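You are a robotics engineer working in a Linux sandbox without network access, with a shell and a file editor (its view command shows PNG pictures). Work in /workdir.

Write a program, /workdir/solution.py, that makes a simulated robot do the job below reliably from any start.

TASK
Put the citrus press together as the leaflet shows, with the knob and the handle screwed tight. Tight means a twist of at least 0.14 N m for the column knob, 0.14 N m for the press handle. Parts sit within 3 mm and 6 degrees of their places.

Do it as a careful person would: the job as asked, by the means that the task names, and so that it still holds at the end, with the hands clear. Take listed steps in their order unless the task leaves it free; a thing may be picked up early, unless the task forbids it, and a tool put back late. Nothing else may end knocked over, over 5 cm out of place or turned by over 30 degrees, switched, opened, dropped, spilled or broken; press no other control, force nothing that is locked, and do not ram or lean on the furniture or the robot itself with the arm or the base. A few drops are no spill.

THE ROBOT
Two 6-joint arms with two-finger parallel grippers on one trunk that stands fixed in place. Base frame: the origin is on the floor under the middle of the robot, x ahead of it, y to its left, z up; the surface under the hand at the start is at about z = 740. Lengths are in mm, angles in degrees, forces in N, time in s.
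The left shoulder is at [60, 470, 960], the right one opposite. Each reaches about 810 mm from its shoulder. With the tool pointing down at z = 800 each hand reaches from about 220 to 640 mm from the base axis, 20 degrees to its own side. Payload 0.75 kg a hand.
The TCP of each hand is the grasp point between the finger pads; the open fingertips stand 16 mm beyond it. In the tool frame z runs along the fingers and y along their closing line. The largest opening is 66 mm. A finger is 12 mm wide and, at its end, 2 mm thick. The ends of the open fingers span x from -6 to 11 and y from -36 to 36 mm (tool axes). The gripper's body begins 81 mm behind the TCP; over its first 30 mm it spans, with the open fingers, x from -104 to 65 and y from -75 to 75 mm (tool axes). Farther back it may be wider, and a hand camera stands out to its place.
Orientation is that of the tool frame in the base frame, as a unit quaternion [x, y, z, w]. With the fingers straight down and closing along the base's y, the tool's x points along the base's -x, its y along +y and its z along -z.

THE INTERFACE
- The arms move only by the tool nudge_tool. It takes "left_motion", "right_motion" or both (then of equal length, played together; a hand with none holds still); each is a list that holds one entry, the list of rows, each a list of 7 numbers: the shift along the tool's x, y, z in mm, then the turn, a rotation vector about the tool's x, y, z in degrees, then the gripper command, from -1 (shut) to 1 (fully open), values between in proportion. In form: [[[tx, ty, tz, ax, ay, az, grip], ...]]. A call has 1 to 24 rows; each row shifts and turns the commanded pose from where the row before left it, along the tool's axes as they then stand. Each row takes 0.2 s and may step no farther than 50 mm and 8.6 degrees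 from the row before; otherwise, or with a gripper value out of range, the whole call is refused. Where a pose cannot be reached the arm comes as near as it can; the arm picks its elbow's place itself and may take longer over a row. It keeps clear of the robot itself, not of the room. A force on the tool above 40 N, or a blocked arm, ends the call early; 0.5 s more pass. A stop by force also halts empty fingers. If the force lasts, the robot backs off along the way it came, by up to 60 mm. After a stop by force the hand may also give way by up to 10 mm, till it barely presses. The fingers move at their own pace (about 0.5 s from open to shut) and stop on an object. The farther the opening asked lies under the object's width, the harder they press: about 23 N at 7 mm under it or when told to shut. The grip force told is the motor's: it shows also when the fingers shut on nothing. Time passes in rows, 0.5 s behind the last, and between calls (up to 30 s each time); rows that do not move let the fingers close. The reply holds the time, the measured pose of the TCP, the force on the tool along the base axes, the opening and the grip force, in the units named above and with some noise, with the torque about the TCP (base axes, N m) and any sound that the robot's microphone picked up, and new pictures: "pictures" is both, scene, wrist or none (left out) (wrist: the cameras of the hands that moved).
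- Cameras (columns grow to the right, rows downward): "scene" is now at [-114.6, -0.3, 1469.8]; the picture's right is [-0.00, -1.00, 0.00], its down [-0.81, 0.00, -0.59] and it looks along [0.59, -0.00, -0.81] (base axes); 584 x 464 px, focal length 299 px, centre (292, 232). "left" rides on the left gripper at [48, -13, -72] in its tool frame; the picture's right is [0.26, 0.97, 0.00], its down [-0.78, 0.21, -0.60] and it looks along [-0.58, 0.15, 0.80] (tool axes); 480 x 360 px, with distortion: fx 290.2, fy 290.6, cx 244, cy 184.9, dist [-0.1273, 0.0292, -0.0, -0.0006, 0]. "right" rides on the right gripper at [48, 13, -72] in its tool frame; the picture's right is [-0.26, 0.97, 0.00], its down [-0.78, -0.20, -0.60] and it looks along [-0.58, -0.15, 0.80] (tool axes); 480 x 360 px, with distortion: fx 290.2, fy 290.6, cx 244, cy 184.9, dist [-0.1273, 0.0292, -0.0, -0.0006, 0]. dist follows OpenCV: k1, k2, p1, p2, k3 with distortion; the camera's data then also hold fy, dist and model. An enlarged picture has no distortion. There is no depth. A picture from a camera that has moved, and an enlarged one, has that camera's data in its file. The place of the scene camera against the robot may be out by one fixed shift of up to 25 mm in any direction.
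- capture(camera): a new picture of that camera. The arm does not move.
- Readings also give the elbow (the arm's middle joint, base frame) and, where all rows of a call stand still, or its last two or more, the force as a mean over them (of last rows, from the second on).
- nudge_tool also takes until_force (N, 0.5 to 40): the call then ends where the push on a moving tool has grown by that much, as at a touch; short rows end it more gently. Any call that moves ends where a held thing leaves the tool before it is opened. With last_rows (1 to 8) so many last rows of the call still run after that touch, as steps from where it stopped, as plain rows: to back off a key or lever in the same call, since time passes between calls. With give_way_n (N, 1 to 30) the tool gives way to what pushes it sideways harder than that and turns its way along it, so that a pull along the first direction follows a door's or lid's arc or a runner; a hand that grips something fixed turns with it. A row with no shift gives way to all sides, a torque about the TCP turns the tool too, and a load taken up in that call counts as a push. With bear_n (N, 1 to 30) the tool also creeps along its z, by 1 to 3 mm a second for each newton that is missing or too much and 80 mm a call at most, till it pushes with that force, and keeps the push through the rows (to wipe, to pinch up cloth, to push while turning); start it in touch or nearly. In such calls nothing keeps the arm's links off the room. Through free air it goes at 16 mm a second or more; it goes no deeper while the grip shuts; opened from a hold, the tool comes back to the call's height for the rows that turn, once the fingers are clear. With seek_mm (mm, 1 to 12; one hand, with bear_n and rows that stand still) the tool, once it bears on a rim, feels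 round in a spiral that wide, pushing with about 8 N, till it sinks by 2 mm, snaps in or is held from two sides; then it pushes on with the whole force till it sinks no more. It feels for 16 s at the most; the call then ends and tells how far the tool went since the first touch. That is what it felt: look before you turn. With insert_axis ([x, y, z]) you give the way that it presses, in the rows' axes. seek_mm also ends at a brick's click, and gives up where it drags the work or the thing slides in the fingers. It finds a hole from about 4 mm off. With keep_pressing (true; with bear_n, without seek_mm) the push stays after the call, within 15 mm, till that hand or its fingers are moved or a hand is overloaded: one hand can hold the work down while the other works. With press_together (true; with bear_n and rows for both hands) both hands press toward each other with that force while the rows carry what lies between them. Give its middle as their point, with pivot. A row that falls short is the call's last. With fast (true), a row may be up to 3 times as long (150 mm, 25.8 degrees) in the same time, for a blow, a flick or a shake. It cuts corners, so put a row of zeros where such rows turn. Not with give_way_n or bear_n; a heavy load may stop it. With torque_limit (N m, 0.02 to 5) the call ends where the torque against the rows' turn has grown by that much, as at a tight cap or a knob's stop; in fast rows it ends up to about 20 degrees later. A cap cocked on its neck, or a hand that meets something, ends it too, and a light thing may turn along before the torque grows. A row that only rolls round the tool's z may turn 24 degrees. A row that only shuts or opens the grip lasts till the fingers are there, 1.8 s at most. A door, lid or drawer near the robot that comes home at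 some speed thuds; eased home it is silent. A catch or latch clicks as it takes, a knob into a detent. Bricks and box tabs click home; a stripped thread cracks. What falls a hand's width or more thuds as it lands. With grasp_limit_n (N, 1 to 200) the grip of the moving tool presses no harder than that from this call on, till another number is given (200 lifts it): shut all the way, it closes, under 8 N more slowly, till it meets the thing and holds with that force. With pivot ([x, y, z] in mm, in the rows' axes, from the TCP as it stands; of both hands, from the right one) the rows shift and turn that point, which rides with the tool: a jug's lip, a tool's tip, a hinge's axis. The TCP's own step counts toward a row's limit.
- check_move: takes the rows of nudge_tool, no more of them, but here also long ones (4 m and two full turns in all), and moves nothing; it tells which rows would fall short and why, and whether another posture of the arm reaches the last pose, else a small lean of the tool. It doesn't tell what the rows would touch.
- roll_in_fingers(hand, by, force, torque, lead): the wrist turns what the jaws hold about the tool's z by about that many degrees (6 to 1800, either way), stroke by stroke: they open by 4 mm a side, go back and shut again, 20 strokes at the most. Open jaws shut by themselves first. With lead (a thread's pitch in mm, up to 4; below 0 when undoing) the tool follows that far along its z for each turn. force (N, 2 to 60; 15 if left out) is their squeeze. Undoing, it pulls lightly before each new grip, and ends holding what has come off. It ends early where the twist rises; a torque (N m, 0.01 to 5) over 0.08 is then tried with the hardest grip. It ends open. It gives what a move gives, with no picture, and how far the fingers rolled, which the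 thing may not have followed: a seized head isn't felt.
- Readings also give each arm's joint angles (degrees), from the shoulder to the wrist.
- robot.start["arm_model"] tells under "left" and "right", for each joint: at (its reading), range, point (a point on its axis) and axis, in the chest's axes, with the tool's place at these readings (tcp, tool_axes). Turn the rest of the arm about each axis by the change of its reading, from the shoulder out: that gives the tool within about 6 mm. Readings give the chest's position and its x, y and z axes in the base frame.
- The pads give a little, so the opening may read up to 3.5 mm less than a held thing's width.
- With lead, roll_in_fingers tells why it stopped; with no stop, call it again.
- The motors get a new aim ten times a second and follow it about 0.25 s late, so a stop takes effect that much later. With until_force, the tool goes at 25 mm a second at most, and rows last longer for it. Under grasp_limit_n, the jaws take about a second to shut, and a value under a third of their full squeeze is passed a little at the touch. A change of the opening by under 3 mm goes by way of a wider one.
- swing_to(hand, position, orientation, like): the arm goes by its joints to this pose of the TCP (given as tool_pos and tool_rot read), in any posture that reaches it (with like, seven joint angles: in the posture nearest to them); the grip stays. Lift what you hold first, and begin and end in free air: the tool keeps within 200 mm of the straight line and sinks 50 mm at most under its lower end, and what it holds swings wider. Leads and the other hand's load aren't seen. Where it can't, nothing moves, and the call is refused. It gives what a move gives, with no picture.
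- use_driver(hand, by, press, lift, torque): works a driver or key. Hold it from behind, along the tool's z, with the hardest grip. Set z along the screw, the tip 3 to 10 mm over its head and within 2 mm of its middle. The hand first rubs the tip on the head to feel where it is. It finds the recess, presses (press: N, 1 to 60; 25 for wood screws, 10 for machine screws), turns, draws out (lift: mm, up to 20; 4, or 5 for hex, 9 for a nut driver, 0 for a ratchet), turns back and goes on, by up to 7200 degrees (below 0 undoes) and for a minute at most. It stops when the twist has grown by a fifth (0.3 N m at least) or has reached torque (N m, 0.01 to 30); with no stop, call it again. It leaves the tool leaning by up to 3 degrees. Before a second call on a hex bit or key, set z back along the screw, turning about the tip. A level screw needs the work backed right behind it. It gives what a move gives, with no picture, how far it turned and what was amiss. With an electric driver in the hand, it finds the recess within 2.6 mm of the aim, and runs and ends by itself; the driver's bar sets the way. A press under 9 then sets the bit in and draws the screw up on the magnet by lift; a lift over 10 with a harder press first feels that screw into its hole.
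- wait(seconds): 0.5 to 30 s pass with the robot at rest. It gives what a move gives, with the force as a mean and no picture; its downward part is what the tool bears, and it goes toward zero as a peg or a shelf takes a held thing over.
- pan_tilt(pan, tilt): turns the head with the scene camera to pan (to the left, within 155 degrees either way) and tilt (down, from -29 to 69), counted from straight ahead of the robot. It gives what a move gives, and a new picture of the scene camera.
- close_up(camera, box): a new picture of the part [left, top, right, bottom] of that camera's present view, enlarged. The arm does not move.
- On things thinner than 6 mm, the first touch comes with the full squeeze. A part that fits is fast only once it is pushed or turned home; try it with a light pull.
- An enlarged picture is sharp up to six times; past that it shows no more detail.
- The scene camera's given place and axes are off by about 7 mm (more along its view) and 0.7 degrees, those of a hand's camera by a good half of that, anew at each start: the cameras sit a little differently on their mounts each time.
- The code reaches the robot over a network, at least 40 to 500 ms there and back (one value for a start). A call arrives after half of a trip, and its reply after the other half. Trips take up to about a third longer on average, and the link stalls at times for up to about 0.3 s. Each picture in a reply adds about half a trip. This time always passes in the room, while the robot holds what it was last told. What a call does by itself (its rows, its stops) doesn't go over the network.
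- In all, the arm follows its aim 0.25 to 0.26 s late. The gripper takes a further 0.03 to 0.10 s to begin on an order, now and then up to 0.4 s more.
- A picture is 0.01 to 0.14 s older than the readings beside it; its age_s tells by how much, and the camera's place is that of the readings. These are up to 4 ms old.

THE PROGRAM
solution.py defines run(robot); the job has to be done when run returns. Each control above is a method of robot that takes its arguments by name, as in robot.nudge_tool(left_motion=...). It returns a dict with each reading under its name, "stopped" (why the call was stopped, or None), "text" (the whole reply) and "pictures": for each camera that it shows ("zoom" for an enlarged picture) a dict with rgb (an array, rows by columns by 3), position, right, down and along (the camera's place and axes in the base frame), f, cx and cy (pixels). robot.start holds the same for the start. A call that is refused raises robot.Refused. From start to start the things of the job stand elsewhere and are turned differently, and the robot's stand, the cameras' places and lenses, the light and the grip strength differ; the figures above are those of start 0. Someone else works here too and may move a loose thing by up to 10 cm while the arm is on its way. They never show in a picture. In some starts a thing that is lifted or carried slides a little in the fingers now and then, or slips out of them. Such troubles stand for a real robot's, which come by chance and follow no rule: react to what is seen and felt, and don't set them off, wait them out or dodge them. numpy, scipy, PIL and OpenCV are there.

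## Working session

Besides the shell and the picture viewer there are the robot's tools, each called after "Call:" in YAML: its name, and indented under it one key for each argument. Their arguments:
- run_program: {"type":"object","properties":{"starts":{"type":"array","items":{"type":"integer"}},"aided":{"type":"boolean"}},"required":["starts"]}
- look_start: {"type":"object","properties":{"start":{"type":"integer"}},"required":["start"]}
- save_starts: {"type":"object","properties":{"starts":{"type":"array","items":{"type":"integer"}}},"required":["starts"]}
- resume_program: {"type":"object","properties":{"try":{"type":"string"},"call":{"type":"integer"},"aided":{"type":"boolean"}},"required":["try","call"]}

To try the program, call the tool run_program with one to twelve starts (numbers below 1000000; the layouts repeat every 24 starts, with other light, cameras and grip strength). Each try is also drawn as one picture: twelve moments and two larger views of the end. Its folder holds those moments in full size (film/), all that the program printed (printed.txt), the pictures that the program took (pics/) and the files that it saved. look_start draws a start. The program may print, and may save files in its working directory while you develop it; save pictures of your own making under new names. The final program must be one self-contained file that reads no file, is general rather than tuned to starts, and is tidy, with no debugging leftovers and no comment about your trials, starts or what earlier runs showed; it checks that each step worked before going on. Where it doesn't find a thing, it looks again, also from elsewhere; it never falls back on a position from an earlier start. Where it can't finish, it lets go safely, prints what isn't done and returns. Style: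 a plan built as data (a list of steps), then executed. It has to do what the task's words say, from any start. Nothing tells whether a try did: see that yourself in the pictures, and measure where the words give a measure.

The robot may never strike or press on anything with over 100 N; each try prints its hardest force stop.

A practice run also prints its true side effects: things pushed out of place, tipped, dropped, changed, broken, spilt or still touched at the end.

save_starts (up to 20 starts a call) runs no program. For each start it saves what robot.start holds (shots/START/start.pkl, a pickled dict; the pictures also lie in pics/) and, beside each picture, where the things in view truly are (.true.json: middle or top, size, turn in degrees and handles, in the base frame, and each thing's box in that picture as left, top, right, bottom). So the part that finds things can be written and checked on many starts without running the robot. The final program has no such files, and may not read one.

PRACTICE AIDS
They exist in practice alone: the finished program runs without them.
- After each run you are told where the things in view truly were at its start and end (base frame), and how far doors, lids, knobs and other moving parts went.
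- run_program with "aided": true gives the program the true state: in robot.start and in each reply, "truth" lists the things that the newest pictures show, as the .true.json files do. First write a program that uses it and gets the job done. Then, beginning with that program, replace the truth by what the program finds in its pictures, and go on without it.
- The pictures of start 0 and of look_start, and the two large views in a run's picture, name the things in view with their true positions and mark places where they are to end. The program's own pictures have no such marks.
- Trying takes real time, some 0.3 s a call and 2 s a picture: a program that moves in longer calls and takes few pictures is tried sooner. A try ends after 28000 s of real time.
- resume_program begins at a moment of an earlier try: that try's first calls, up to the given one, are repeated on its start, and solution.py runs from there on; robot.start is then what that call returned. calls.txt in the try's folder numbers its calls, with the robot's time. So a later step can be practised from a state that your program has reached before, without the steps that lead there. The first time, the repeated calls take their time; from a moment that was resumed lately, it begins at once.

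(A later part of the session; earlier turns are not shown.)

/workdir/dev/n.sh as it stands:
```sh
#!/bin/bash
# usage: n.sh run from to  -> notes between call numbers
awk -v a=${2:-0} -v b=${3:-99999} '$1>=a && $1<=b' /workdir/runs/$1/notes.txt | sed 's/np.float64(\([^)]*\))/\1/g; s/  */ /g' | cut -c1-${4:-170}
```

```bash
cd /workdir; cat src/50_rig.py src/35_parts.py src/40_fit.py
```

```text
# ---------------------------------------------------------------- the robot

OPEN, SHUT = 66.0, 0.8      # the widest gap of the fingers, and that under which they hold nothing
PARK = np.array([-25.0, -28, 110, 0, 97, -5])       # out of the scene camera's view of the table
BENT = 13.0                                         # a wrist counts as bent from this angle on


def joint_way(a, b):
    """Postures on the way from one to another; where the wrist goes through straight, nothing else moves."""
    if a[4] * b[4] < 0:
        middle = a + (b - a) * a[4] / (a[4] - b[4])
        before, after = (middle + np.eye(6)[4] * np.sign(end[4]) * BENT for end in (a, b))
        return [*joint_way(a, before), *joint_way(after, b)]
    return list(np.linspace(a, b, int(np.abs(b - a).max() / 3) + 2))


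class Arm:
    """One arm, led joint by joint so that the sag and the friction of its soft joints cancel."""

    SAG = np.array([0, 0.16, 0.085, 0.8, 0.36, 2.0])        # degrees for each N m of weight
    PLAY = np.array([0.15, 0.61, 0.34, 0.10, 0.12, 0.12])   # degrees that friction holds back
    PLAY_GAIN = np.array([0, 0.075, 0, 0, 0, 0])            # more of that for each N m

    def __init__(self, rig, side):
        self.rig, self.side, self.told_chain = rig, side, rig.calibration.told_chains[side]
        self.read(rig.robot.start)
        self.aim = self.reading.copy()
        self.opening = OPEN
        self.learnt = np.zeros((2, 6))      # further lag near this posture when a joint turns forward, and back
        self.tried = []                     # postures from which the hand has gone for the present part

    def read(self, reply):
        """Take the joint readings, sharpened by the reading of the tool's pose."""
        told = shift(*reply[f"{self.side}_tool_pos"])
        told[:3, :3] = Rotation.from_quat(reply[f"{self.side}_tool_rot"]).as_matrix()
        q = np.array(reply[f"{self.side}_joint angles"])[JOINTS]
        J = self.told_chain.jacobian(q)
        self.reading = q + np.linalg.solve(J.T @ J + np.eye(6), J.T @ to_twist(inverse(self.told_chain.tool(q)) @ told))
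        self.gap, self.torque = reply[f"{self.side}_finger_gap"], reply[f"{self.side}_ft_torque"]

    @property
    def chain(self):
        return self.rig.calibration.chains[self.side]

    @property
    def offsets(self):
        return self.rig.calibration.offsets[self.side]

    @property
    def joints(self):
        return self.reading + self.offsets

    @property
    def pose(self):
        return self.chain.tool(self.joints)

    def lag(self, q, way):
        """By how much the joints stay off their aim; way is 1, -1 or, at rest, 0 for each."""
        elbow, wrist, tool = self.chain.frames(q + np.eye(7, 6) * 0.01)
        energy = 9.81e-3 * (0.81 * elbow[:, 2, 3] + 0.58 * wrist[:, 2, 3] + 0.85 * move(tool, [-19, 0, -91])[:, 2])
        weight = (energy[:6] - energy[6]) / np.radians(0.01)
        learnt = ((1 + way) * self.learnt[0] + (1 - way) * self.learnt[1]) / 2
        return learnt - self.SAG * weight - way * (self.PLAY + self.PLAY_GAIN * np.abs(weight))

    def aim_for(self, q, way):
        return q - self.offsets - self.lag(q, way)

    def swing(self, q):
        """Go through free air, joint by joint."""
        self.learnt = np.zeros((2, 6))
        aim = self.aim_for(q, np.clip(q - self.joints, -1, 1))
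        goal = self.told_chain.tool(aim)
        self.send("swing_to", aim, hand=self.side, position=goal[:3, 3].tolist(), like=np.insert(aim, 2, 0).tolist(),
                  orientation=Rotation.from_matrix(goal[:3, :3]).as_quat().tolist())

    def send(self, control, aim, **arguments):
        reply = self.rig.call(control, **arguments)
        self.aim = aim
        if reply["stopped"] or "out of reach" in reply["text"]:
            self.aim = self.reading
            raise Trouble(f"the {self.side} arm stopped: {reply['stopped'] or 'out of reach'}")

    def play(self, aims, **options):
        """Send one row for each aim, or more where the step is long or lifts the outstretched arm."""
        steps = [self.aim]
        for aim in aims:
            poses = self.told_chain.tool(np.linspace(steps[-1], aim, 9))
            longest = 8 * np.linalg.norm(to_twist(inverse(poses[:-1]) @ poses[1:]).reshape(-1, 2, 3), axis=-1).max(0)
            heave = (steps[-1][1] - aim[1]) * (aim[1] > 40)
            count = int(max(*longest / [40, 7.5], np.abs(aim - steps[-1]).max() / 10, heave / 1.4)) + 1
            steps += list(np.linspace(steps[-1], aim, count + 1)[1:])
        poses = self.told_chain.tool(steps)
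        rows = [[*row, 2 * self.opening / OPEN - 1] for row in to_twist(inverse(poses[:-1]) @ poses[1:]).tolist()]
        for batch in np.array_split(np.arange(len(rows)), (len(rows) + 23) // 24):
            self.send("nudge_tool", steps[batch[-1] + 1], **options,
                      **{f"{self.side}_motion": [[rows[k] for k in batch]]})

    def follow(self, path, learn=True, strained=False):
        """Go along a path of joint angles, one for each row, and come to rest, as a rule without strain."""
        start = self.joints
        ways = [np.zeros(6)]
        for step in np.diff([start, *path], axis=0):
            ways.append(np.clip(ways[-1] + step / 0.06, -1, 1))
        self.play([self.aim_for(start, 0.8 * ways[1]), *map(self.aim_for, path, ways[1:]),
                   *[self.aim_for(path[-1], ways[-1])] * 2, self.aim_for(path[-1], ways[-1 if strained else 0])])
        if learn:
            miss = np.clip(self.joints - path[-1], -0.5, 0.5)
            self.learnt += 0.25 * miss * [ways[-1] > 0.9, ways[-1] < -0.9]

    def travel(self, postures):
        """Go through free air from posture to posture; rows cannot lead through a straight wrist, so there it swings."""
        path = [q for leg in itertools.pairwise([self.joints, *postures]) for q in joint_way(*leg)]
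        for count, (_, run) in enumerate(itertools.groupby(path, lambda q: q[4] > 0)):
            run = list(run)
            if count:
                self.swing(run[0])
            self.play([self.aim_for(q, np.zeros(6)) for q in run[1 - len(run) % 2::2]])
        self.swing(postures[-1])

    def line(self, goal, stride=10.0):
        """Joint angles along the straight way to a tool pose, about stride mm apart."""
        twist = to_twist(inverse(self.pose) @ goal)
        count = int(max(np.linalg.norm(twist[:3]) / stride, np.linalg.norm(twist[3:]) / 5)) + 1
        path = [self.joints]
        for part in np.linspace(0, 1, count + 1)[1:]:
            path.append(self.chain.solve(self.pose @ from_twist(part * twist), path[-1]))
        if not np.isfinite(path).all():
            raise Trouble(f"the {self.side} arm cannot reach")
        return path[1:]

    def reach(self, goal, stride=10.0, within=0.6):
        """Go straight to a tool pose in free air and settle there."""
        for _ in range(4):
            self.follow(self.line(goal, stride))
            miss = to_twist(inverse(goal) @ self.pose)
            if np.linalg.norm(miss[:3]) < within and np.linalg.norm(miss[3:]) < within:
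                break

    def relax(self):
        """Aim at where the arm stands, so that it presses on nothing."""
        self.play([self.aim_for(self.joints, np.zeros(6))])

    def fingers(self, opening, force=200):
        self.opening = float(np.clip(opening, 0, OPEN))
        self.play([self.aim], grasp_limit_n=force)


class Rig:
    """The two arms and the three cameras."""

    def __init__(self, robot):
        self.robot, self.settled = robot, False
        self.calibration = Calibration(robot.start)
        self.arms = {side: Arm(self, side) for side in SIDES}
        self.lenses = {camera: View(picture) for camera, picture in robot.start["pictures"].items()}

    def call(self, control, **arguments):
        try:
            reply = getattr(self.robot, control)(**arguments)
        except self.robot.Refused as refusal:
            raise Trouble(f"{control} was refused: {refusal}") from None
        if "left_tool_pos" in reply:
            self.settled = control == "wait"
            for arm in self.arms.values():
                arm.read(reply)
        return reply

    def placed(self, view, camera):
        """The view with the arms' state noted and its camera's true pose."""
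        view.side = camera if camera in SIDES else None
        view.hands = {side: (arm.reading, arm.gap) for side, arm in self.arms.items()}
        return self.calibration.place(view)

    def look(self, camera, point=None, span=None):
        """A new picture: the whole view, or one about span mm high round a point."""
        if not self.settled:
            self.call("wait", seconds=0.5)
        if point is None:
            picture = self.call("capture", camera=camera)["pictures"][camera]
        else:
            lens = self.placed(self.lenses[camera], camera)
            half = span * lens.focal[1] / np.linalg.norm(point - lens.eye) / lens.size[1] / 2
            half = np.clip(half, 1 / 12, 1 / 2) * lens.size
            middle = np.clip(lens.project(point), half, lens.size - half)
            picture = self.call("close_up", camera=camera, box=[*middle - half, *middle + half])["pictures"]["zoom"]
        return self.placed(View(picture), camera)

    def aim_head(self):
        self.lenses["scene"] = View(self.call("pan_tilt", pan=0, tilt=49)["pictures"]["scene"])

    def eye(self, camera):
        return self.placed(self.lenses[camera], camera).eye

    def survey(self):
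        return [self.look("scene", np.array([425, y, TABLE]), 480) for y in (410, 50, -310)]


# ---------------------------------------------------------------- the press, the things round it and the arms

SPAN = 95.0         # from the column's axis to that of the cup, the ring and the dome
COLUMN_TOP, STUD = 256.0, 12.0


def rod(radius, z, x=0.0):
    return lathe([(0, z[0]), (radius, z[0]), (radius, z[1]), (0, z[1])], x)


def hub(radius, height):
    """A round sleeve and its square hole."""
    return [rod(radius, (0, height)), box((-9.35, 9.35), (-9.35, 9.35), (-0.02, height + 0.02))]


def stud(z, x=0.0):
    return lathe([(0, z), (3.8, z), (3.8, z + STUD - 1.4), (2.6, z + STUD), (0, z + STUD)], x, 16)


SHAPES = {name: Mesh(solids) for name, solids in {
    "base": [slab([(-36.4, -49.4, 24), (156.4, -74.4, 39), (156.4, 74.4, 39), (-36.4, 49.4, 24)], (0.5, 15)),
             box((-8.8, 8.8), (-8.8, 8.8), (15, COLUMN_TOP)), stud(COLUMN_TOP),
             lathe([(30.5, 14.9), (33.2, 14.9), (32.6, 17.5), (29.55, 17.5), (27.8, 14.9), (30.5, 14.9)], SPAN)],
    "sleeve": hub(18, 90),
    "cup": [lathe([(0, 0), (26, 0), (29, 56), (28.4, 56), (25.4, 0.8), (0, 0.8)])],
    "bracket": [*hub(21, 28), tube(40, 48, (0, 10), SPAN), box((17, 50), (-10.8, 10.8), (0.02, 9.8))],
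    "funnel": [lathe([(5, 0), (6, 0), (6, 9.6), (37, 23.8), (38.6, 35.8), (46, 35.8), (46, 52), (45.6, 52),
                      (45.6, 36.2), (38.1, 36.2), (36.5, 24), (5, 10), (5, 0)])],
    "strainer": [lathe([(0, 0), (41.7, 0), (41.7, 1), (24.2, 1), (23.2, 12), (19.3, 23), (12.8, 34), (5.4, 40.8),
                        (0, 43)])],
    "spring": [coil(16.1, 1.6, [(0, 1.7), (1, 3.5), (8.5, 70), (9.5, 73.4)])],
    "head": [*hub(21, 44), box((17, 107.8), (-11, 11), (30.5, 43.6)), stud(43.6, 85),
             lathe([(0, 0), (40, 0), (37.5, 10), (31.7, 19), (22.4, 27), (12, 31.5), (0, 33)], SPAN)],
    "knob": [lathe([(0, 0), (11.8, 0), (11.8, 14), (15, 14), (16, 15.4), (16, 26.6), (14.8, 28.4), (0, 28.4)])],
    "handle": [lathe([(0, 0), (8.8, 0), (9.1, 12), (7.6, 20.5), (12.3, 40.5), (13.4, 85), (13, 90), (11.3, 93.6),
                      (7.5, 96.5), (0, 98)])],
    "drying ring": [tube(40.4, 49, (0, 40))],
    "peg board": [box((-64.5, 64.5), (-35, 35), (0, 11.5)), rod(3.4, (11.5, 20), -35), rod(3.4, (11.5, 20), 35)],
}.items()}
SHAPES["leaflet"] = Mesh([move(about("y", 29), solid) for solid in (
    box((0, 2), (-210, 210), (0, 302)),
    *[box((-0.1, 1), (y, y + 100), (z, z + 132.5)) for y in np.arange(-201, 101, 100.6) for z in (7, 140)])], 7)


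def finger(sign):
    """One finger of two struts; y counts from the face of its tip."""
    sections = [((-22, -18), (20, 24), (7, 27), -63), ((-27.3, -18), (21, 28.5), (6.5, 27), -57),
                ((-26, -16), (15, 27), (5.8, 26.5), -50), ((-20.5, -11.5), (9.5, 18.5), (4.5, 24), -38),
                ((-7.6, 2), (2, 12), (1.3, 8), -4.5), ((-1.5, 3.5), (3.5, 8.5), (-0.5, 1.5), 15)]
    struts = [loft(*[(*xs[k], *sorted(sign * np.array(y)), z) for *xs, y, z in sections]) for k in (0, 1)]
    return Mesh([*struts, box((-20, 20), sorted((7 * sign, 27 * sign)), (-79, -60))], 5)


FINGERS = {sign: finger(sign) for sign in (1, -1)}
PALM = Mesh([box((-19, 19), (-75, 75), (-100, -79)), box((-32, 32), (-60, 60), (-104, -100)),
             box((-40, 13), (-19, 19), (-137, -88)), box((-66, -40), (-13, 13), (-137, -118)),
             loft((-102, -96, -24, 24, -96), (-111, -61, -24, 24, -114), (-115, -63, -24, 24, -122),
                  (-80, -70, -24, 24, -142)),
             box((19, 65), (-26, 26), (-97, -73)),
             lathe([(0, -235), (38, -215), (38, -137), (0, -137)], sides=12)], 12)
FOREARM = Mesh([move(about("y", 90), lathe([(0, -30), (40, -20), (40, 40), (24, 60), (24, 160), (38, 190),
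                                            (38, 300), (0, 300)], sides=10))], 18)


def arm_pieces(frames, gap):
    """Meshes and poses of an arm's fingers, palm and forearm."""
    elbow, _, tool = frames
    return [*[(FINGERS[sign], tool @ shift(y=sign * gap / 2)) for sign in (1, -1)], (PALM, tool), (FOREARM, elbow)]


# ---------------------------------------------------------------- fitting shapes to pictures

class Edges:
    """A shape's contour points in one view, and the picture's edges found beside them."""

    def __init__(self, view, camera, mesh, pose, screens, reach, count):
        self.seen = inverse(camera) @ pose
        points, along, source, outline = mesh.contour(view, self.seen, count)
        pixels = view.pixels(move(self.seen, points))
        shown = view.inside(pixels, 4)
        for screen, where in screens:
            back = inverse(where)
            shown[shown] = ~screen.hides(move(back, camera[:3, 3]), move(back @ pose, points[shown]))
        self.view, self.total = view, len(points)
        self.points, self.pixels = points[shown], pixels[shown]
        self.source, self.outline = source[shown], outline[shown]
        self.along = unit(view.pixels(move(self.seen, self.points + 0.1 * along[shown])) - self.pixels)
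        self.across = self.along[:, ::-1] * [1, -1]
        self.steps = np.arange(-reach - 1.5, reach + 1.6, 0.5)
        self.strength = np.zeros((len(self.points), len(self.steps)))
        self.found = self.strength + self.steps
        if len(self.points):
            self.search()

    def search(self):
        line = self.pixels[:, None] + self.steps[:, None] * self.across[:, None]
        slope = [sum(self.view.sample(image, line + d * self.along[:, None]) for d in (-1, 0, 1)) / 3
                 for image in self.view.slopes]
        cross, beside = (np.linalg.norm(np.einsum("knsc,nk->nsc", slope, v), axis=-1)
                         for v in (self.across, self.along))
        before, after = np.roll(cross, 1, 1), np.roll(cross, -1, 1)
        peak = (cross > before) & (cross >= after) & (cross > 2 * beside) & self.view.inside(line)
        peak[:, [0, -1]] = False
        faint = 0.07 * self.view.sample(self.view.light, line).mean(-1) + 0.002
        self.strength = peak * cross ** 2 / (cross ** 2 + faint ** 2)
        self.found += peak * 0.25 * (after - before) / np.maximum(2 * cross - before - after, 1e-9)

    def offsets(self, local):
        """How far the points, given in the camera's axes, have come from where they were sampled."""
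        return ((self.view.pixels(local) - self.pixels) * self.across).sum(-1)

    def pull(self, offsets, width):
        """Each point's distance to the edges near it, and the trust that this deserves."""
        gap = self.found - offsets[:, None]
        vote = self.strength ** 2 * np.exp(-0.5 * (gap / width) ** 2)
        total = vote.sum(1)
        return (vote * gap).sum(1) / (total + 1e-9), total / (total + 0.15)

    def support(self, width=1.0):
        """For each point, how clearly the picture has an edge right there."""
        return (self.strength * np.exp(-0.5 * (self.found / width) ** 2)).max(1)


@dataclass(eq=False)
class Thing:
    """A shape and its pose: in the base frame, or in the tool frame of the arm that holds it."""

    name: str
    pose: np.ndarray
    holder: str = None
    score: float = 0.0      # how well the pictures bore it out when it was found

    @property
    def mesh(self):
        return SHAPES[self.name]

    def frame(self, view):
        return np.eye(4) if self.holder is None else view.frames[self.holder][2]

    def where(self, view):
        return self.frame(view) @ self.pose


def screens(view, things):
    """Meshes and poses of all that may hide something in this view."""
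    found = [(thing.mesh, thing.where(view)) for thing in things]
    for side, frames in view.frames.items():
        found += arm_pieces(frames, view.hands[side][1])[:2 if side == view.side else 4]
    return found


def doubt(pose, aside, up, lean, turn):
    """How far a pose may be off, sideways and upward in the room, as a matrix that gives twists."""
    return np.kron(np.eye(2), pose[:3, :3].T) @ np.diag([aside, aside, up, lean, lean, turn])


def fit(doubts, views, others=(), reaches=(8, 4, 2), count=400):
    """Move things, each as far as its doubt allows, till their contours lie on the pictures' edges.

    Each camera may give a little too, so that what one picture shows side by side is measured
    more finely than the calibration would allow. Returns each thing's edges in each view.
    """
    things = list(doubts)
    cameras = [view.pose for view in views]
    give = [np.diag([1.0] * 3 + [0.15] * 3 if view.side else [1.0] * 3 + [0.03] * 3) for view in views]
    prior = 4 * np.linalg.inv(block_diag(*[d @ d.T for d in [*doubts.values(), *give]]))
    anchors = inverse(np.array([thing.pose for thing in things] + cameras))
    probes = np.array([from_twist(d) for d in 0.01 * np.eye(6)])

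    def find_edges(reach):
        return {(i, j): Edges(view, cameras[j], thing.mesh, thing.where(view),
                              screens(view, {*things, *others} - {thing}), reach, count)
                for i, thing in enumerate(things) for j, view in enumerate(views)}

    for reach in reaches:
        found = {key: edges for key, edges in find_edges(reach).items() if len(edges.points)}
        for width in np.geomspace(0.7 * reach, max(0.6, 0.2 * reach), 5):
            known = prior.copy()
            drive = -prior @ to_twist(anchors @ [*[thing.pose for thing in things], *cameras]).ravel()
            for (i, j), edges in found.items():
                seen = inverse(cameras[j]) @ things[i].where(views[j])
                offsets = edges.offsets(move(np.concatenate([[seen], seen @ probes, inverse(probes) @ seen]), edges.points))
                gap, trust = edges.pull(offsets[0], width)
                slope = (offsets[1:] - offsets[0]) / 0.01
                weighted = slope * trust / (0.7 + 0.5 * width) ** 2
                index = np.r_[6 * i + np.arange(6), 6 * (len(things) + j) + np.arange(6)]
                known[np.ix_(index, index)] += weighted @ slope.T
                drive[index] += weighted @ gap
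            steps = [from_twist(step) for step in np.linalg.solve(known, drive).reshape(-1, 6)]
            for thing, step in zip(things, steps):
                thing.pose = thing.pose @ step
            cameras = [camera @ step for camera, step in zip(cameras, steps[len(things):])]
    found = find_edges(reaches[-1])
    return {thing: [found[i, j] for j in range(len(views))] for i, thing in enumerate(things)}
```

```bash
cd /workdir; cat src/55_plan.py; cat dev/devtools.py
```

```text
# ---------------------------------------------------------------- grips

BACK = 45.0     # how far from a part the open hand starts and ends


@dataclass
class Pinch:
    """A place on a part for the fingers, and the headings from which they may come."""

    place: tuple
    width: float
    headings: tuple = (0,)
    cost: float = 0.0
    spare: float = 10.0     # room on each side when they are open
    depths: tuple = (2, 9)  # how far the TCP stays short of the place; the first is best
    slant: float = 180.0    # up to which tilt of the hand the pads lie well
    bank: float = 0.0       # angle of the closing line against the part's level
    makeshift: bool = False     # good only for moving the part on the table


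@dataclass
class Grip:
    """The tool's pose in a part's axes, and how far the fingers open to let go."""

    pose: np.ndarray
    width: float
    opening: float
    cost: float
    makeshift: bool

    def feels_right(self, gap):
        return max(SHUT, self.width - 5) < gap < self.width + 4


ROUND = 24      # a round part is tried in so many turns
ALL_WAYS, BOTH_WAYS = tuple(range(0, 360, 15)), (0, 180)


@dataclass
class Part:
    """What the program knows about handling a part."""

    name: str
    turns: int              # in how many turns about its axis it is the same
    pinches: list
    rests: tuple = ((0, 0),)    # how it may be put down on the table: tilt, and toward which of its sides
    leans: tuple = ()           # tilts from which it falls into a better rest when let go
    spins: tuple = (0,)     # turns about its axis that a wide picture hardly tells apart
    two_ended: bool = False

    @cached_property
    def alike(self):
        turns = about("z", np.arange(self.turns) * 360 / self.turns)
        over = shift(z=2 * SHAPES[self.name].middle[2]) @ about("x", 180)
        return np.concatenate([turns, over @ turns]) if self.two_ended else turns

    @cached_property
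    def grips(self):
        """All grips at which the hand touches the part with its pads alone."""
        tree, found = cKDTree(SHAPES[self.name].skin), []
        for pinch in self.pinches:
            opening = min(pinch.width + 2 * pinch.spare, OPEN)
            body = np.concatenate([PALM.skin, *[p[p[:, 2] < -25] for p in finger_points(pinch.width)]])
            tips = np.concatenate(finger_points(pinch.width + 7))
            for way, tilt, roll, depth in itertools.product(pinch.headings, range(0, 181, 6), BOTH_WAYS, pinch.depths):
                pose = (shift(*pinch.place) @ about("x", pinch.bank) @ about("z", way) @ about("y", 180 - tilt)
                        @ about("z", roll) @ shift(-3, 0, -depth))
                if all(np.isinf(tree.query(move(pose, points), distance_upper_bound=room)[0]).all()
                       for points, room in ((tips, 2.2), (body, 3))):
                    cost = pinch.cost + 0.5 * (depth > pinch.depths[0]) + max(0, tilt - pinch.slant) / 40
                    found.append(Grip(pose, pinch.width, opening, cost, pinch.makeshift))
        return found


def finger_points(gap):
    return [FINGERS[sign].skin + [0, sign * gap / 2, 0] for sign in (1, -1)]


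def on_ring(angle):
    """A pinch across the bracket's ring."""
    place = move(shift(SPAN) @ about("z", angle), [44, 0, 8])
    return Pinch(place, 8, (angle - 90, angle + 90), 1.5, 14, (10, 13), makeshift=True)


PARTS = {part.name: part for part in (
    Part("sleeve", 4, [Pinch((0, 0, z), 36, ALL_WAYS[:6], cost) for z, cost in ((50, 0), (72, 0.2))],
         spins=ALL_WAYS[:6], two_ended=True),
    Part("cup", ROUND, [Pinch((0, 0, 44), 56.7, cost=0.3), Pinch((0, 27.7, 47), 2.6, BOTH_WAYS, 0.6, slant=24),
                        Pinch((0, 0, 22), 54.4, cost=0.6)], rests=((0, 0), (87, 0), (180, 0)), leans=((98, 0),)),
    Part("bracket", 1, [Pinch((0, 0, 18), 42, ALL_WAYS, 0.3), Pinch((34, 0, 7), 21.6, BOTH_WAYS),
                        *map(on_ring, range(-120, 121, 30))],
         rests=((0, 0), (171.6, 180)), leans=((60, 0), (60, 90), (50, 180), (60, 270))),
    Part("funnel", ROUND, [Pinch((0, 45, 49), 2.6, BOTH_WAYS, depths=(9,), slant=30),
                           Pinch((0, 0, 3), 12, cost=1.5, depths=(6, 10), makeshift=True)],
         rests=((37, 0), (180, 0)), leans=((80, 0),)),
    Part("strainer", ROUND, [Pinch((0, 0, 11), 46.5, spare=5.5),
                             Pinch((0, -37, 0.5), 2.6, BOTH_WAYS, 1.5, depths=(9,), slant=30, bank=90, makeshift=True)],
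         leans=((45, 0),)),
    Part("spring", ROUND, [Pinch((0, 0, z), 35.4, cost=cost) for z, cost in ((42, 0), (58, 0.2))],
         spins=ALL_WAYS[::3], two_ended=True),
    Part("head", 1, [Pinch((0, 0, 28), 42, ALL_WAYS, 1.0), Pinch((46, 0, 37), 22, BOTH_WAYS),
                     Pinch((0, 0, 11), 42, ALL_WAYS, 1.5, 7, (2,), makeshift=True),
                     Pinch((76, 0, 39), 22, BOTH_WAYS, 1.0, depths=(9,), makeshift=True)],
         leans=((35, 90), (35, 270))),
    Part("knob", ROUND, [Pinch((0, 0, 21.5), 32.5), Pinch((0, 0, 17), 32.5, cost=1.0, depths=(9,), makeshift=True),
                         Pinch((0, 0, 5), 23.6, cost=1.5, spare=13, depths=(10,), makeshift=True)],
         rests=((0, 0), (73, 0), (180, 0)), leans=((102, 0),)),
    Part("handle", ROUND, [Pinch((0, 0, z), 26, cost=cost) for z, cost in ((55, 0), (78, 0.1))]),
)}


# ---------------------------------------------------------------- planning

def ramp(value, least, enough):
    """A cost that is nil from enough on, rises to 1 at least and is infinite below that."""
    return np.where(value >= least, np.clip((enough - value) / (enough - least), 0, 1) ** 2, np.inf)


def strain(chain, q):
    """Cost of postures that are near a joint's end, a straight wrist or a straight elbow."""
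    margin = np.minimum(q - chain.limits[:, 0], chain.limits[:, 1] - q).min(-1)
    bend = np.abs(q[..., 4])
    return (ramp(margin, 4, 20) + ramp(bend, 10, 32) + ramp(q[..., 2], 28, 70) + ramp(-bend, -112, -90)
            + 0.15 * ramp(-np.abs(q[..., 3]), -180, 0))


def postures_along(chain, poses):
    """Postures for a row of tool poses (first axis), for both turns of the wrist, and the cost of each."""
    q = chain.postures(poses)
    jump = np.abs(np.diff(q, axis=0)).max((0, -1), initial=0)
    return q, strain(chain, q).max(0) + ramp(-jump, -70, -30)


class Space:
    """All that one arm must keep clear of: the table, the counters beside it, the robot's stand and the given meshes."""

    def __init__(self, arm, pieces):
        self.chain, self.tried = arm.chain, arm.tried
        self.tree = cKDTree(np.concatenate([move(pose, mesh.skin) for mesh, pose in pieces]))

    def clearance(self, points, most):
        x, y, z = points.T
        stand, counters = np.maximum(x - 180, z - 1020), np.maximum(700 - np.abs(y), z - 900)
        things = self.tree.query(points, distance_upper_bound=most)[0]
        return min(most, np.min([things, z - TABLE, stand, counters]))

    def room(self, q, gap, load=None, most=25):
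        """Least distance of the fingers, and that of the rest of the arm and its load."""
        elbow, wrist, tool = self.chain.frames(q)
        palm = move(tool, PALM.skin)
        local = move(inverse(wrist), palm)
        folded = np.linalg.norm(local[local[:, 0] < -45, 1:], axis=1).min(initial=100) - 25
        body = [palm, move(elbow, FOREARM.skin[FOREARM.skin[:, 0] > 60])]
        if load:
            body.append(move(tool @ load.pose, load.mesh.skin[::3]))
        return (self.clearance(move(tool, np.concatenate(finger_points(gap))), most),
                min(self.clearance(np.concatenate(body), most), folded))

    def staleness(self, q):
        """Cost of postures like those from which the hand has tried before."""
        return sum(np.abs(q - tried).max(-1) < 15 for tried in self.tried)

    def crowding(self, path, gap):
        """Cost of coming near to things in these postures."""
        worst = 0
        for q in path:
            fingers, body = self.room(q, gap)
            worst = max(worst, ramp(fingers, 2.3, 9) + 1.5 * ramp(body, 5, 20))
            if np.isinf(worst):
                break
        return worst

    def route(self, start, goal, gap, load=None):
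        """Postures to swing through, so that all keeps well clear on the way; None if there are none."""
        at_ends = [min(*self.room(q, gap, load, 30)) for q in (start, goal)]

        def free(a, b, margin):
            way = joint_way(a, b)
            legs = np.abs(np.diff(way, axis=0) * [11, 11, 8, 4, 4, 2.5]).sum(1)
            run = np.concatenate([[0], np.cumsum(legs)])
            for part in sorted(np.linspace(0, 1, int(run[-1] / margin) + 3)[1:], key=lambda p: abs(p - 0.5)):
                q = np.array([np.interp(part * run[-1], run, joint) for joint in np.transpose(way)])
                need = min(margin, *[0.75 * room + margin / 40 * np.abs(q - end).max()
                                     for room, end in zip(at_ends, (start, goal))])
                if min(self.room(q, gap, load, need)) < need:
                    return False
            return True

        if free(start, goal, 24):
            return [goal]
        trees = [[start]], [[goal]]     # each holds the ways that lead out from its end
        for attempt, margin in enumerate(np.repeat([24, 17, 12], 200)):
            own, opposite = trees[attempt % 2], trees[1 - attempt % 2]
            way = own[CHANCE.integers(len(own))]
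            q = way[-1] + CHANCE.normal([0, -12, 0, 0, 0, 0], [10, 12, 12, 12, 12, 15])
            if q[1] > PARK[1] - 8 and np.isfinite(strain(self.chain, q)) and free(way[-1], q, margin):
                own.append([*way, q])
                back = min(opposite, key=lambda way: np.abs(way[-1] - q).max())
                if free(q, back[-1], margin):
                    way = (own[-1] + back[::-1])[::1 if own is trees[0] else -1]
                    for k in range(len(way) - 2, 0, -1):
                        if free(way[k - 1], way[k + 1], margin):
                            del way[k]
                    return way[1:]
        return None


@dataclass
class Stance:
    """A pose of a part, and how far it goes straight up from there before it is free."""

    pose: np.ndarray
    rise: float = 55.0
    cost: float = 0.0
    fussy: bool = False     # whether it calls for a true grip

    def tools(self, grips, count=2):
        """Tool poses from the open hand's start, over the grip itself, to the part lifted clear."""
        at = self.pose @ grips
        return np.array([*[at @ shift(z=-d) for d in np.linspace(BACK, 0, count, endpoint=False)],
                         *[shift(z=h) @ at for h in np.linspace(0, self.rise, count + 1)]])


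@dataclass
class Hold:
    """An arm's hold on a part in a stance."""

    stance: Stance
    side: str
    grip: Grip
    turn: np.ndarray        # which of the part's like turns
    postures: np.ndarray    # from the open hand's start to the part lifted clear


class Holds:
    """The cost of each hold, by stance, arm, grip and like turn. Room is checked only on demand."""

    OUTLINE = np.concatenate([PALM.hull, FINGERS[1].hull + [0, 18, 0], FINGERS[-1].hull - [0, 18, 0]])

    def __init__(self, part, grips, stances, spaces):
        self.part, self.grips, self.stances, self.spaces, self.checked = part, grips, stances, spaces, {}
        self.poses = part.alike @ np.array([grip.pose for grip in grips])[:, None]
        cost = np.full((len(stances), len(spaces), *self.poses.shape[:2], 2), np.inf, np.float32)
        for s, stance in enumerate(stances):
            height = (stance.pose @ self.poses)[..., 2, :]
            above = (height[..., :3] @ self.OUTLINE.T).min(-1) + height[..., 3] > TABLE + 2
            for a, space in enumerate(spaces.values()):
                q, strains = postures_along(space.chain, stance.tools(self.poses[above]))
                cost[s, a, above] = strains + space.staleness(q[0]) + stance.cost / 2
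            cost[s] += np.reshape([grip.cost / 2 + 6 * (grip.makeshift and stance.fussy) for grip in grips], (-1, 1, 1))
        self.cost = cost.reshape(*cost.shape[:3], -1)

    def check(self, key):
        if key not in self.checked:
            s, a, k, m = key
            side, space = list(self.spaces.items())[a]
            path = space.chain.postures(self.stances[s].tools(self.poses[k, m // 2], 4))[:, m % 2]
            self.checked[key] = Hold(self.stances[s], side, self.grips[k], self.part.alike[m // 2], path)
            self.cost[key] += space.crowding([path[4], *path], self.grips[k].opening) if np.isfinite(path).all() else np.inf
        return self.checked[key]

    def cheapest(self):
        while np.isfinite(self.cost.min()):
            key = np.unravel_index(self.cost.argmin(), self.cost.shape)
            if key in self.checked:
                return self.checked[key]
            self.check(key)
        return None

    def carries(self, goals=1):
        """The holds, two for each carry, that bring the part from the first stance to a goal, and their cost.

        The goals are the next stances. In the further ones it may be put down, for another grip or the other hand.
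        """
        best, found, least = self.cost.min(-1), None, np.inf
        for tries in range(6000):
            keys = [(*key, self.cost[key].argmin()) for key in cheapest_way(best, goals, 3 if len(best) > 1 + goals else 1)]
            if not keys or least <= sum(self.cost[key] for key in keys) + 0.003 * tries:
                break
            for key in keys[::-1]:
                self.check(key)
                best[key[:3]] = self.cost[key[:3]].min()
                if np.isinf(self.cost[key]):
                    break
            if sum(self.cost[key] for key in keys) < least:
                found, least = [self.checked[key] for key in keys], sum(self.cost[key] for key in keys)
        return found, least


def cheapest_way(cost, goals, most):
    """Stance, arm and grip of each hold on the cheapest way, of so many carries at most, from stance 0 to a goal."""
    to_go, onward = [np.full(len(cost), np.inf, cost.dtype)], []
    to_go[0][1:1 + goals] = 0
    for _ in range(most):
        onward.append((cost + to_go[-1][:, None, None]).min(0))
        to_go.append(np.minimum(to_go[0], (cost + onward[-1]).min((1, 2))))
    holds, stance = [], 0
    while not 0 < stance <= goals and np.isfinite(to_go.pop()[stance]):
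        arm, grip = np.unravel_index((cost[stance] + onward.pop()).argmin(), cost.shape[1:])
        holds.append((stance, arm, grip))
        stance = (cost[:, arm, grip] + to_go[-1]).argmin()
        holds.append((stance, arm, grip))
    return holds


def free_stances(part, rests, table, others, cost=2.0):
    """Stances on free spots of the table, from its right to its left."""
    mesh = SHAPES[part.name]
    radius = np.linalg.norm((mesh.hull - mesh.middle)[:, :2], axis=1).max()
    spots = table.spots(15, 0.7 * radius + 20)
    room = cKDTree(np.concatenate([move(thing.pose, thing.mesh.skin)[:, :2] for thing in others])).query(spots[:, :2])[0] - radius
    fitness = np.where(room > 15, 2 * np.minimum(room, 50), -np.inf)
    best = {(fitness - np.linalg.norm(spots - [380, y, TABLE], axis=1)).argmax() for y in (-250, -120, 0, 120, 250)}
    return [Stance(shift(*spots[k]) @ about("z", turn) @ mesh.resting(tilt, way), cost=cost + tilt / 90)
            for k in best for tilt, way in rests for turn in range(0, 360 // (1 if tilt % 180 else part.turns), 30)]


def plan_strokes(part, home, spaces):
    """A hold from which a hand can turn a round part far clockwise, and by how many degrees."""
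    step, options = 5, []
    grips = [grip for grip in part.grips if grip.cost < 0.3]
    turns = about("z", -np.arange(0, 480, step))
    tools = home @ turns[:, None] @ np.array([grip.pose for grip in grips])
    for side, space in spaces.items():
        q = space.chain.postures(tools)
        costs = np.maximum(strain(space.chain, q[:-1]), ramp(-np.abs(np.diff(q, axis=0)).max(-1), -30, -12))
        for arc in (90, 75, 60, 45, 30):
            cost = sliding_window_view(costs, arc // step + 1, 0).max(-1)[:360 // step] + 45 / arc
            options += [(cost[t, k, w], side, arc, t, k, w, q[t:t + arc // step + 1, k, w]) for t, k, w in np.argwhere(np.isfinite(cost))]
    least, found, crowded = np.inf, None, {}
    for cost, side, arc, t, k, w, path in sorted(options, key=lambda option: option[0]):
        if cost >= least:
            break
        space, opening = spaces[side], grips[k].opening
        way_in = space.chain.postures(tools[t, k] @ shift(z=-np.array([BACK, BACK / 2])))[:, w]
        for n, q in enumerate(path):
            if (side, t + n, k) not in crowded:
                crowded[side, t + n, k] = space.crowding([q], opening)
        cost += max(crowded[side, t + n, k] for n in range(len(path))) + 0.3 * strain(space.chain, way_in).max()
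        cost += space.staleness(way_in[0])
        if cost < least and np.abs(way_in - path[0]).max() < 70 and space.crowding(way_in, opening) < 1:
            least, found = cost, (Hold(Stance(home), side, grips[k], turns[t], np.array([*way_in, *path])), arc)
    if found is None:
        raise Trouble(f"no hand has room to turn the {part.name}")
    return found


# ======== dev tools
import pickle, time, traceback, os
np.set_printoptions(precision=1,suppress=True,linewidth=190)
LOG=[]; SHEETS=[]; START=[]; CALLS=[0]; NOTEFILE=[]; BEFORE={}; T0=time.time()
class Rec:
    def __init__(s,robot):
        s._r=robot; s.start=robot.start; s.Refused=robot.Refused; s._f=open('log.stream','wb'); s._keep('start',{},robot.start)
    def _keep(s,name,k,r):
        pickle.dump((name,k,r),s._f); s._f.flush(); LOG.append((name,k,r if name in('start','pan_tilt') else {a:b for a,b in r.items() if a in('t','truth')}))
    def __getattr__(s,name):
        def f(**k):
            try: r=getattr(s._r,name)(**k)
            except s.Refused as e: note('REFUSED',name,e); raise
            s._keep(name,k,r); CALLS[0]+=1
            if r.get('stopped') or r.get('sound'): note('!!',name,r.get('stopped'),r.get('sound')); pass
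            return r
        return f
_print=print
def print(*a,**k):
    if not str(a[0]).startswith(("With","Also")): _print(*a,**k)
    if LOG: note('PRINT',*a)
def now(): return next(r['t'] for _,_,r in LOG[::-1] if 't' in r)
def note(*a):
    if not LOG: return
    if not NOTEFILE: NOTEFILE.append(open('notes.txt','w'))
    _print(f'{CALLS[0]} {now():.0f}s',*a,file=NOTEFILE[0],flush=True)
def truth():
    t={}
    for _,_,r in LOG:
        for x in r.get('truth',[]): t[x['name']]=x
    return t
NAMES={'press base':'base','juice cup':'cup','spacer sleeve':'sleeve','ring bracket':'bracket','juice funnel':'funnel','strainer cone':'strainer','coil spring':'spring','press head':'head','column knob':'knob','press handle':'handle','drying ring':'drying ring','peg board':'peg board'}
def from_truth(tr):
    out={}
    for k,t in tr.items():
        if k=='leaflet': out[k]=Thing(k,shift(*t['centre'][:2],TABLE)@about('z',t['yaw']+90)@shift(-95))
        if k not in NAMES: continue
        n=NAMES[k]; yaw=t['yaw']-(90 if n in('base','bracket','head','peg board') else 0)+(90 if n=='peg board' else 0)
        out[n]=Thing(n,shift(*t['centre'])@about('z',yaw)@about('y',t.get('tilt',0))@shift(*-SHAPES[n].middle))
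    return out
def draw(edges,size=460,gamma=.7,focus=None,pad=1.3):
    v=edges[0].view; P=np.concatenate([e.pixels for e in edges]) if focus is None else focus
    if len(P)<2: P=np.array([[0,0],v.size])
    c=(P.min(0)+P.max(0))/2; r=max((P.max(0)-P.min(0)).max()/2*pad,40); k=size/2/r; M=np.array([[k,0,size/2-k*c[0]],[0,k,size/2-k*c[1]]])
    im=cv2.warpAffine((255*(v.rgb[...,::-1]/255.)**gamma).astype(np.uint8),M,(size,size),flags=cv2.INTER_CUBIC)
    for e in edges:
        for p,ss in zip(e.pixels,e.support()): cv2.circle(im,tuple(np.round((M[:,:2]@p+M[:,2])*8).astype(int).tolist()),7,(0,255,255) if ss>.4 else (255,0,255),-1,cv2.LINE_AA,3)
    return im
def sheet(ims,cols,name):
    ims=list(ims)+[np.zeros_like(ims[0])]*(-len(ims)%cols); cv2.imwrite(name,np.vstack([np.hstack(ims[i:i+cols]) for i in range(0,len(ims),cols)]))
def note_before(doubts):
    BEFORE.clear(); BEFORE.update({t.name:t.pose for t in doubts})
def note_fit(b,things,views,label,extra):
    if not LOG: return
    E=[[Edges(v,v.pose,t.mesh,t.where(v),screens(v,b.others(t.name)),2,300) for t in things] for v in views]
    if label=='sight':
        d=[np.r_[move(t.pose,t.mesh.middle)-move(BEFORE[t.name],t.mesh.middle),np.linalg.norm(to_twist(inverse(BEFORE[t.name])@t.pose)[3:])] for t in things]; extra=f'{extra} moved {d[0]} {d[1]}'
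    note(label,things[0].name,extra,'like',*['/'.join(f'{100*likeness([e[i]]):.0f}' for e in E) for i in range(len(things))])
    for j,e in enumerate(E):
        im=draw(e,400); cv2.putText(im,f'{CALLS[0]} {label} {things[0].name} {views[j].side}',(4,16),0,.5,(0,255,0),1); cv2.imwrite(f'fit_{CALLS[0]:04d}_{j}.jpg',im)
def note_survey(b,clues):
    note('survey',' '.join(f'{k[:4]}{t.score*100:.0f}'+(f'T{angle_between(t.pose[:3,2],np.array([0,0,1.])):.0f}' if t.pose[2,2]<.99 else '') for k,t in b.things.items() if k not in b.mounted),'missing',[k for k in LOOKS if k not in b.things],f'cpu {time.process_time():.0f} real {time.time()-T0:.0f}')
def note_plan(step,holds,cost):
    note('PLAN',step.part,*[f'{h.side[0].upper()}{angle_between(h.grip.pose[:3,2],np.array([0,0,-1.])):.0f}w{h.grip.width:.0f}' for h in holds[::2]],f'{cost:.1f}',holds[0].postures[min(4,len(holds[0].postures)-1)])
SEEN=[]
def note_trouble(b,step,trouble):
    SEEN.append((step.part,str(trouble))); note('trace',' < '.join(f.name for f in traceback.extract_tb(trouble.__traceback__)[::-1]))
    if SEEN.count(SEEN[-1])>=4: raise RuntimeError('same trouble 4 times')
def note_state(b,name):
    while os.path.exists(f'state_{name}.pkl'): name+='+'
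    rig=b.rig; lens=[r['pictures']['scene'] for m,_,r in LOG if m=='pan_tilt'] or START[1:]
    d={k:v for k,v in b.__dict__.items() if k not in('rig','arms','things','table','grips')}
    pickle.dump(dict(errors=rig.calibration.errors,start={k:v for k,v in START[0].items() if k!='truth'},n=CALLS[0],things={k:(t.name,t.pose,t.holder,t.score) for k,t in b.things.items()},
        arms={s:(a.aim,a.opening,a.learnt) for s,a in rig.arms.items()},lens=lens[-1],rest=d,table=b.table.sides,grips={s:g.__dict__ for s,g in b.grips.items()}),open(f'state_{name}.pkl','wb'))
    note('STATE',name)
def restore(robot,state):
    d=pickle.load(open(state,'rb')); START.extend([d['start'],d['lens']]); first=robot.start; robot.start=d['start']; CALLS[0]=d['n']
    rig=Rig(robot); rig.calibration.assume(d['errors']); rig.lenses['scene']=View(d['lens'])
    for s,a in rig.arms.items(): a.aim,a.opening,a.learnt=d['arms'][s]
    b=Fitter(rig); b.things={k:Thing(*v) for k,v in d['things'].items()}; b.__dict__.update(d['rest']); b.table=Outline.__new__(Outline); b.table.sides=d['table']; b.grips={s:Grip(**g) for s,g in d['grips'].items()}
    return b
def resume(robot,state):
    b=restore(robot,state); b.rig.call('wait',seconds=.5); return b
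def guarded(f):
    def run(robot):
        rec=Rec(robot)
        try: f(rec)
        except Exception: note(traceback.format_exc()); print(traceback.format_exc()[-200:])
        note(f'END cpu {time.process_time():.0f} real {time.time()-T0:.0f} rss {__import__("resource").getrusage(0).ru_maxrss//1024}')
    return run
```

```bash
cd /workdir; dev/n.sh 033_start64 1545 1730 170 | head -70; echo; dev/n.sh 033_start69 625 745 170 | head -50
```

```text
1545 3204s PLAN knob R60w32 0.7 [ 20.7 45. 103.1 40.7 -32.2 -23.3]
1553 3215s refit knob [58] like 49/13
1553 3215s approach moved [-1.6 0.2 0.6]
1556 3222s at grip [ 0.7 -0.2 0.3 -0.1 0. -0.1]
1557 3223s gap 32.8 32.5
1558 3225s slide [0.9 0.4 0.1]
1559 3227s slide [-0.7 -1.1 -1.5]
1563 3229s refit knob [47] like 49/0
1563 3229s refit knob [46, 46, 47, 27, 20, 16, 31, 33, 46] like 48/0
1563 3229s in hand [ 0.8 1. -2.4 0.9 -6.5 -1.1]
1563 3229s PRINT With the knob: the hand has no room to put the knob down.
1563 3229s trace bring < mount < fit_part < do
1568 3234s refit knob [42] like 45/0
1568 3234s refit knob [45, 21, 44, 44, 21, 21, 28, 35, 44] like 48/0
1568 3234s in hand [-0.1 -0.4 2.5 -1.7 5.9 0.2]
1571 3239s INJECT knob travel 1 5 [ 626. -355.4 843. ] 0.1
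1571 3239s PRINT With the knob: the right arm stopped: injected drop.
1571 3239s trace send < play < travel < travel < park < survey < fit_part < do
1579 3246s PRINT Also, the knob is not in the hand.
1587 3255s base 0.6 [ 0.1 -0. 0.1 -0. 0. 0. ]
1587 3255s survey leaf57 base66 peg 78 dryi90 hand92 cup42T94 missing [] cpu 1072 real 5181
1594 3280s refit knob [13, 14, 14, 15, 18] like 10/13
1594 3280s PRINT With the knob: the knob is not at its place.
1594 3280s trace see_at_place < fit_part < do
1603 3292s base 0.6 [-0. -0. 0.1 0. 0. -0. ]
1603 3292s survey leaf57 base66 peg 78 dryi90 hand92 cup42T94 missing ['knob'] cpu 1079 real 5214
1609 3305s askew knob 0.21 [ 654.9 -402.4 755.1] like 0/31
1614 3318s search knob 380 0 0.22
1620 3331s search knob 580 0 0.29
1625 3338s search knob 380 -200 0.54
1634 3355s again knob 0.59
1634 3355s refit knob [14] like 7/12
1639 3365s search knob 580 -200 0.41
1648 3381s again knob 0.29
1648 3381s refit knob [17] like 8/3
1655 3398s search knob 380 200 0.2
1660 3407s search knob 580 200 0.62
1670 3428s again knob 0.22
1670 3428s refit knob [8] like 8/6
1677 3443s search knob 380 -400 0.43
1686 3458s again knob 0.17
1686 3458s refit knob [26] like 7/19
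1692 3470s search knob 580 -400 0.54
1701 3486s again knob 0.27
1701 3486s refit knob [10] like 5/12
1708 3500s search knob 380 400 0.08
1713 3506s search knob 580 400 0.54
1722 3522s again knob 0.19
1722 3522s refit knob [7] like 6/7
1722 3522s PRINT With the knob: the knob is nowhere to be seen.
1722 3522s trace locate < fit_part < do
1730 3532s base 0.6 [-0. 0. 0.1 -0. 0. -0. ]
1730 3532s survey leaf57 base66 peg 78 dryi90 hand92 cup42T94 missing ['knob'] cpu 1125 real 5444

628 1190s refit head [71] like 69/65
630 1195s PLAN head L48w22 0.0 [ 23.1 46. 90. -40.1 77.9 -37.3]
637 1209s refit head [60] like 53/64
637 1209s approach moved [ 0.1 0.1 -0.3]
639 1214s at grip [-0.4 -0.2 0.5 0.2 0.2 0.1]
640 1215s gap 23.7 22
643 1219s INJECT head lift 4 8 [472.5 430.8 794.4] 23.5
643 1219s PRINT With the head: the left arm stopped: injected drop.
643 1219s trace send < play < follow < guide < slide < lift < pick < fit_part < do
645 1222s slide [-0.9 -0.2 -4. ]
649 1225s refit head [24] like 13/14
649 1225s refit head [63, 26, 27, 22, 22, 64, 17, 20, 30] like 47/38
649 1225s in hand [-13.4 -0.8 11.6 -0.5 -0.7 0.4]
651 1233s !! nudge_tool stopped in row 16 (left hand): the held thing left the tool; the commanded pose is now the measured one None
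651 1233s PRINT With the head: the left arm stopped: stopped in row 16 (left hand): the held thing left the tool; the commanded pose is now the measured one.
651 1233s trace send < play < travel < travel < park < survey < fit_part < do
658 1241s PRINT Also, the head is not in the hand.
665 1247s base 0.56 [-0. -0. 0. 0. -0. 0.]
665 1247s survey leaf59 base69 peg 76 dryi90 hand86 knob58 missing ['head'] cpu 229 real 2090
671 1258s askew head 0.51 [303.4 648.8 799.1] like 53/3
680 1300s again head 0.0
680 1300s refit head [17] like 11/5
688 1314s search head 380 0 0.0
693 1322s search head 580 0 0.0
698 1332s search head 380 -200 0.0
703 1339s search head 580 -200 0.0
710 1354s search head 380 200 0.0
715 1362s search head 580 200 0.0
723 1380s search head 380 -400 0.0
728 1386s search head 580 -400 0.0
735 1400s search head 380 400 0.0
740 1407s search head 580 400 0.0
740 1407s PRINT With the head: the head is nowhere to be seen.
740 1407s trace locate < fit_part < do
```

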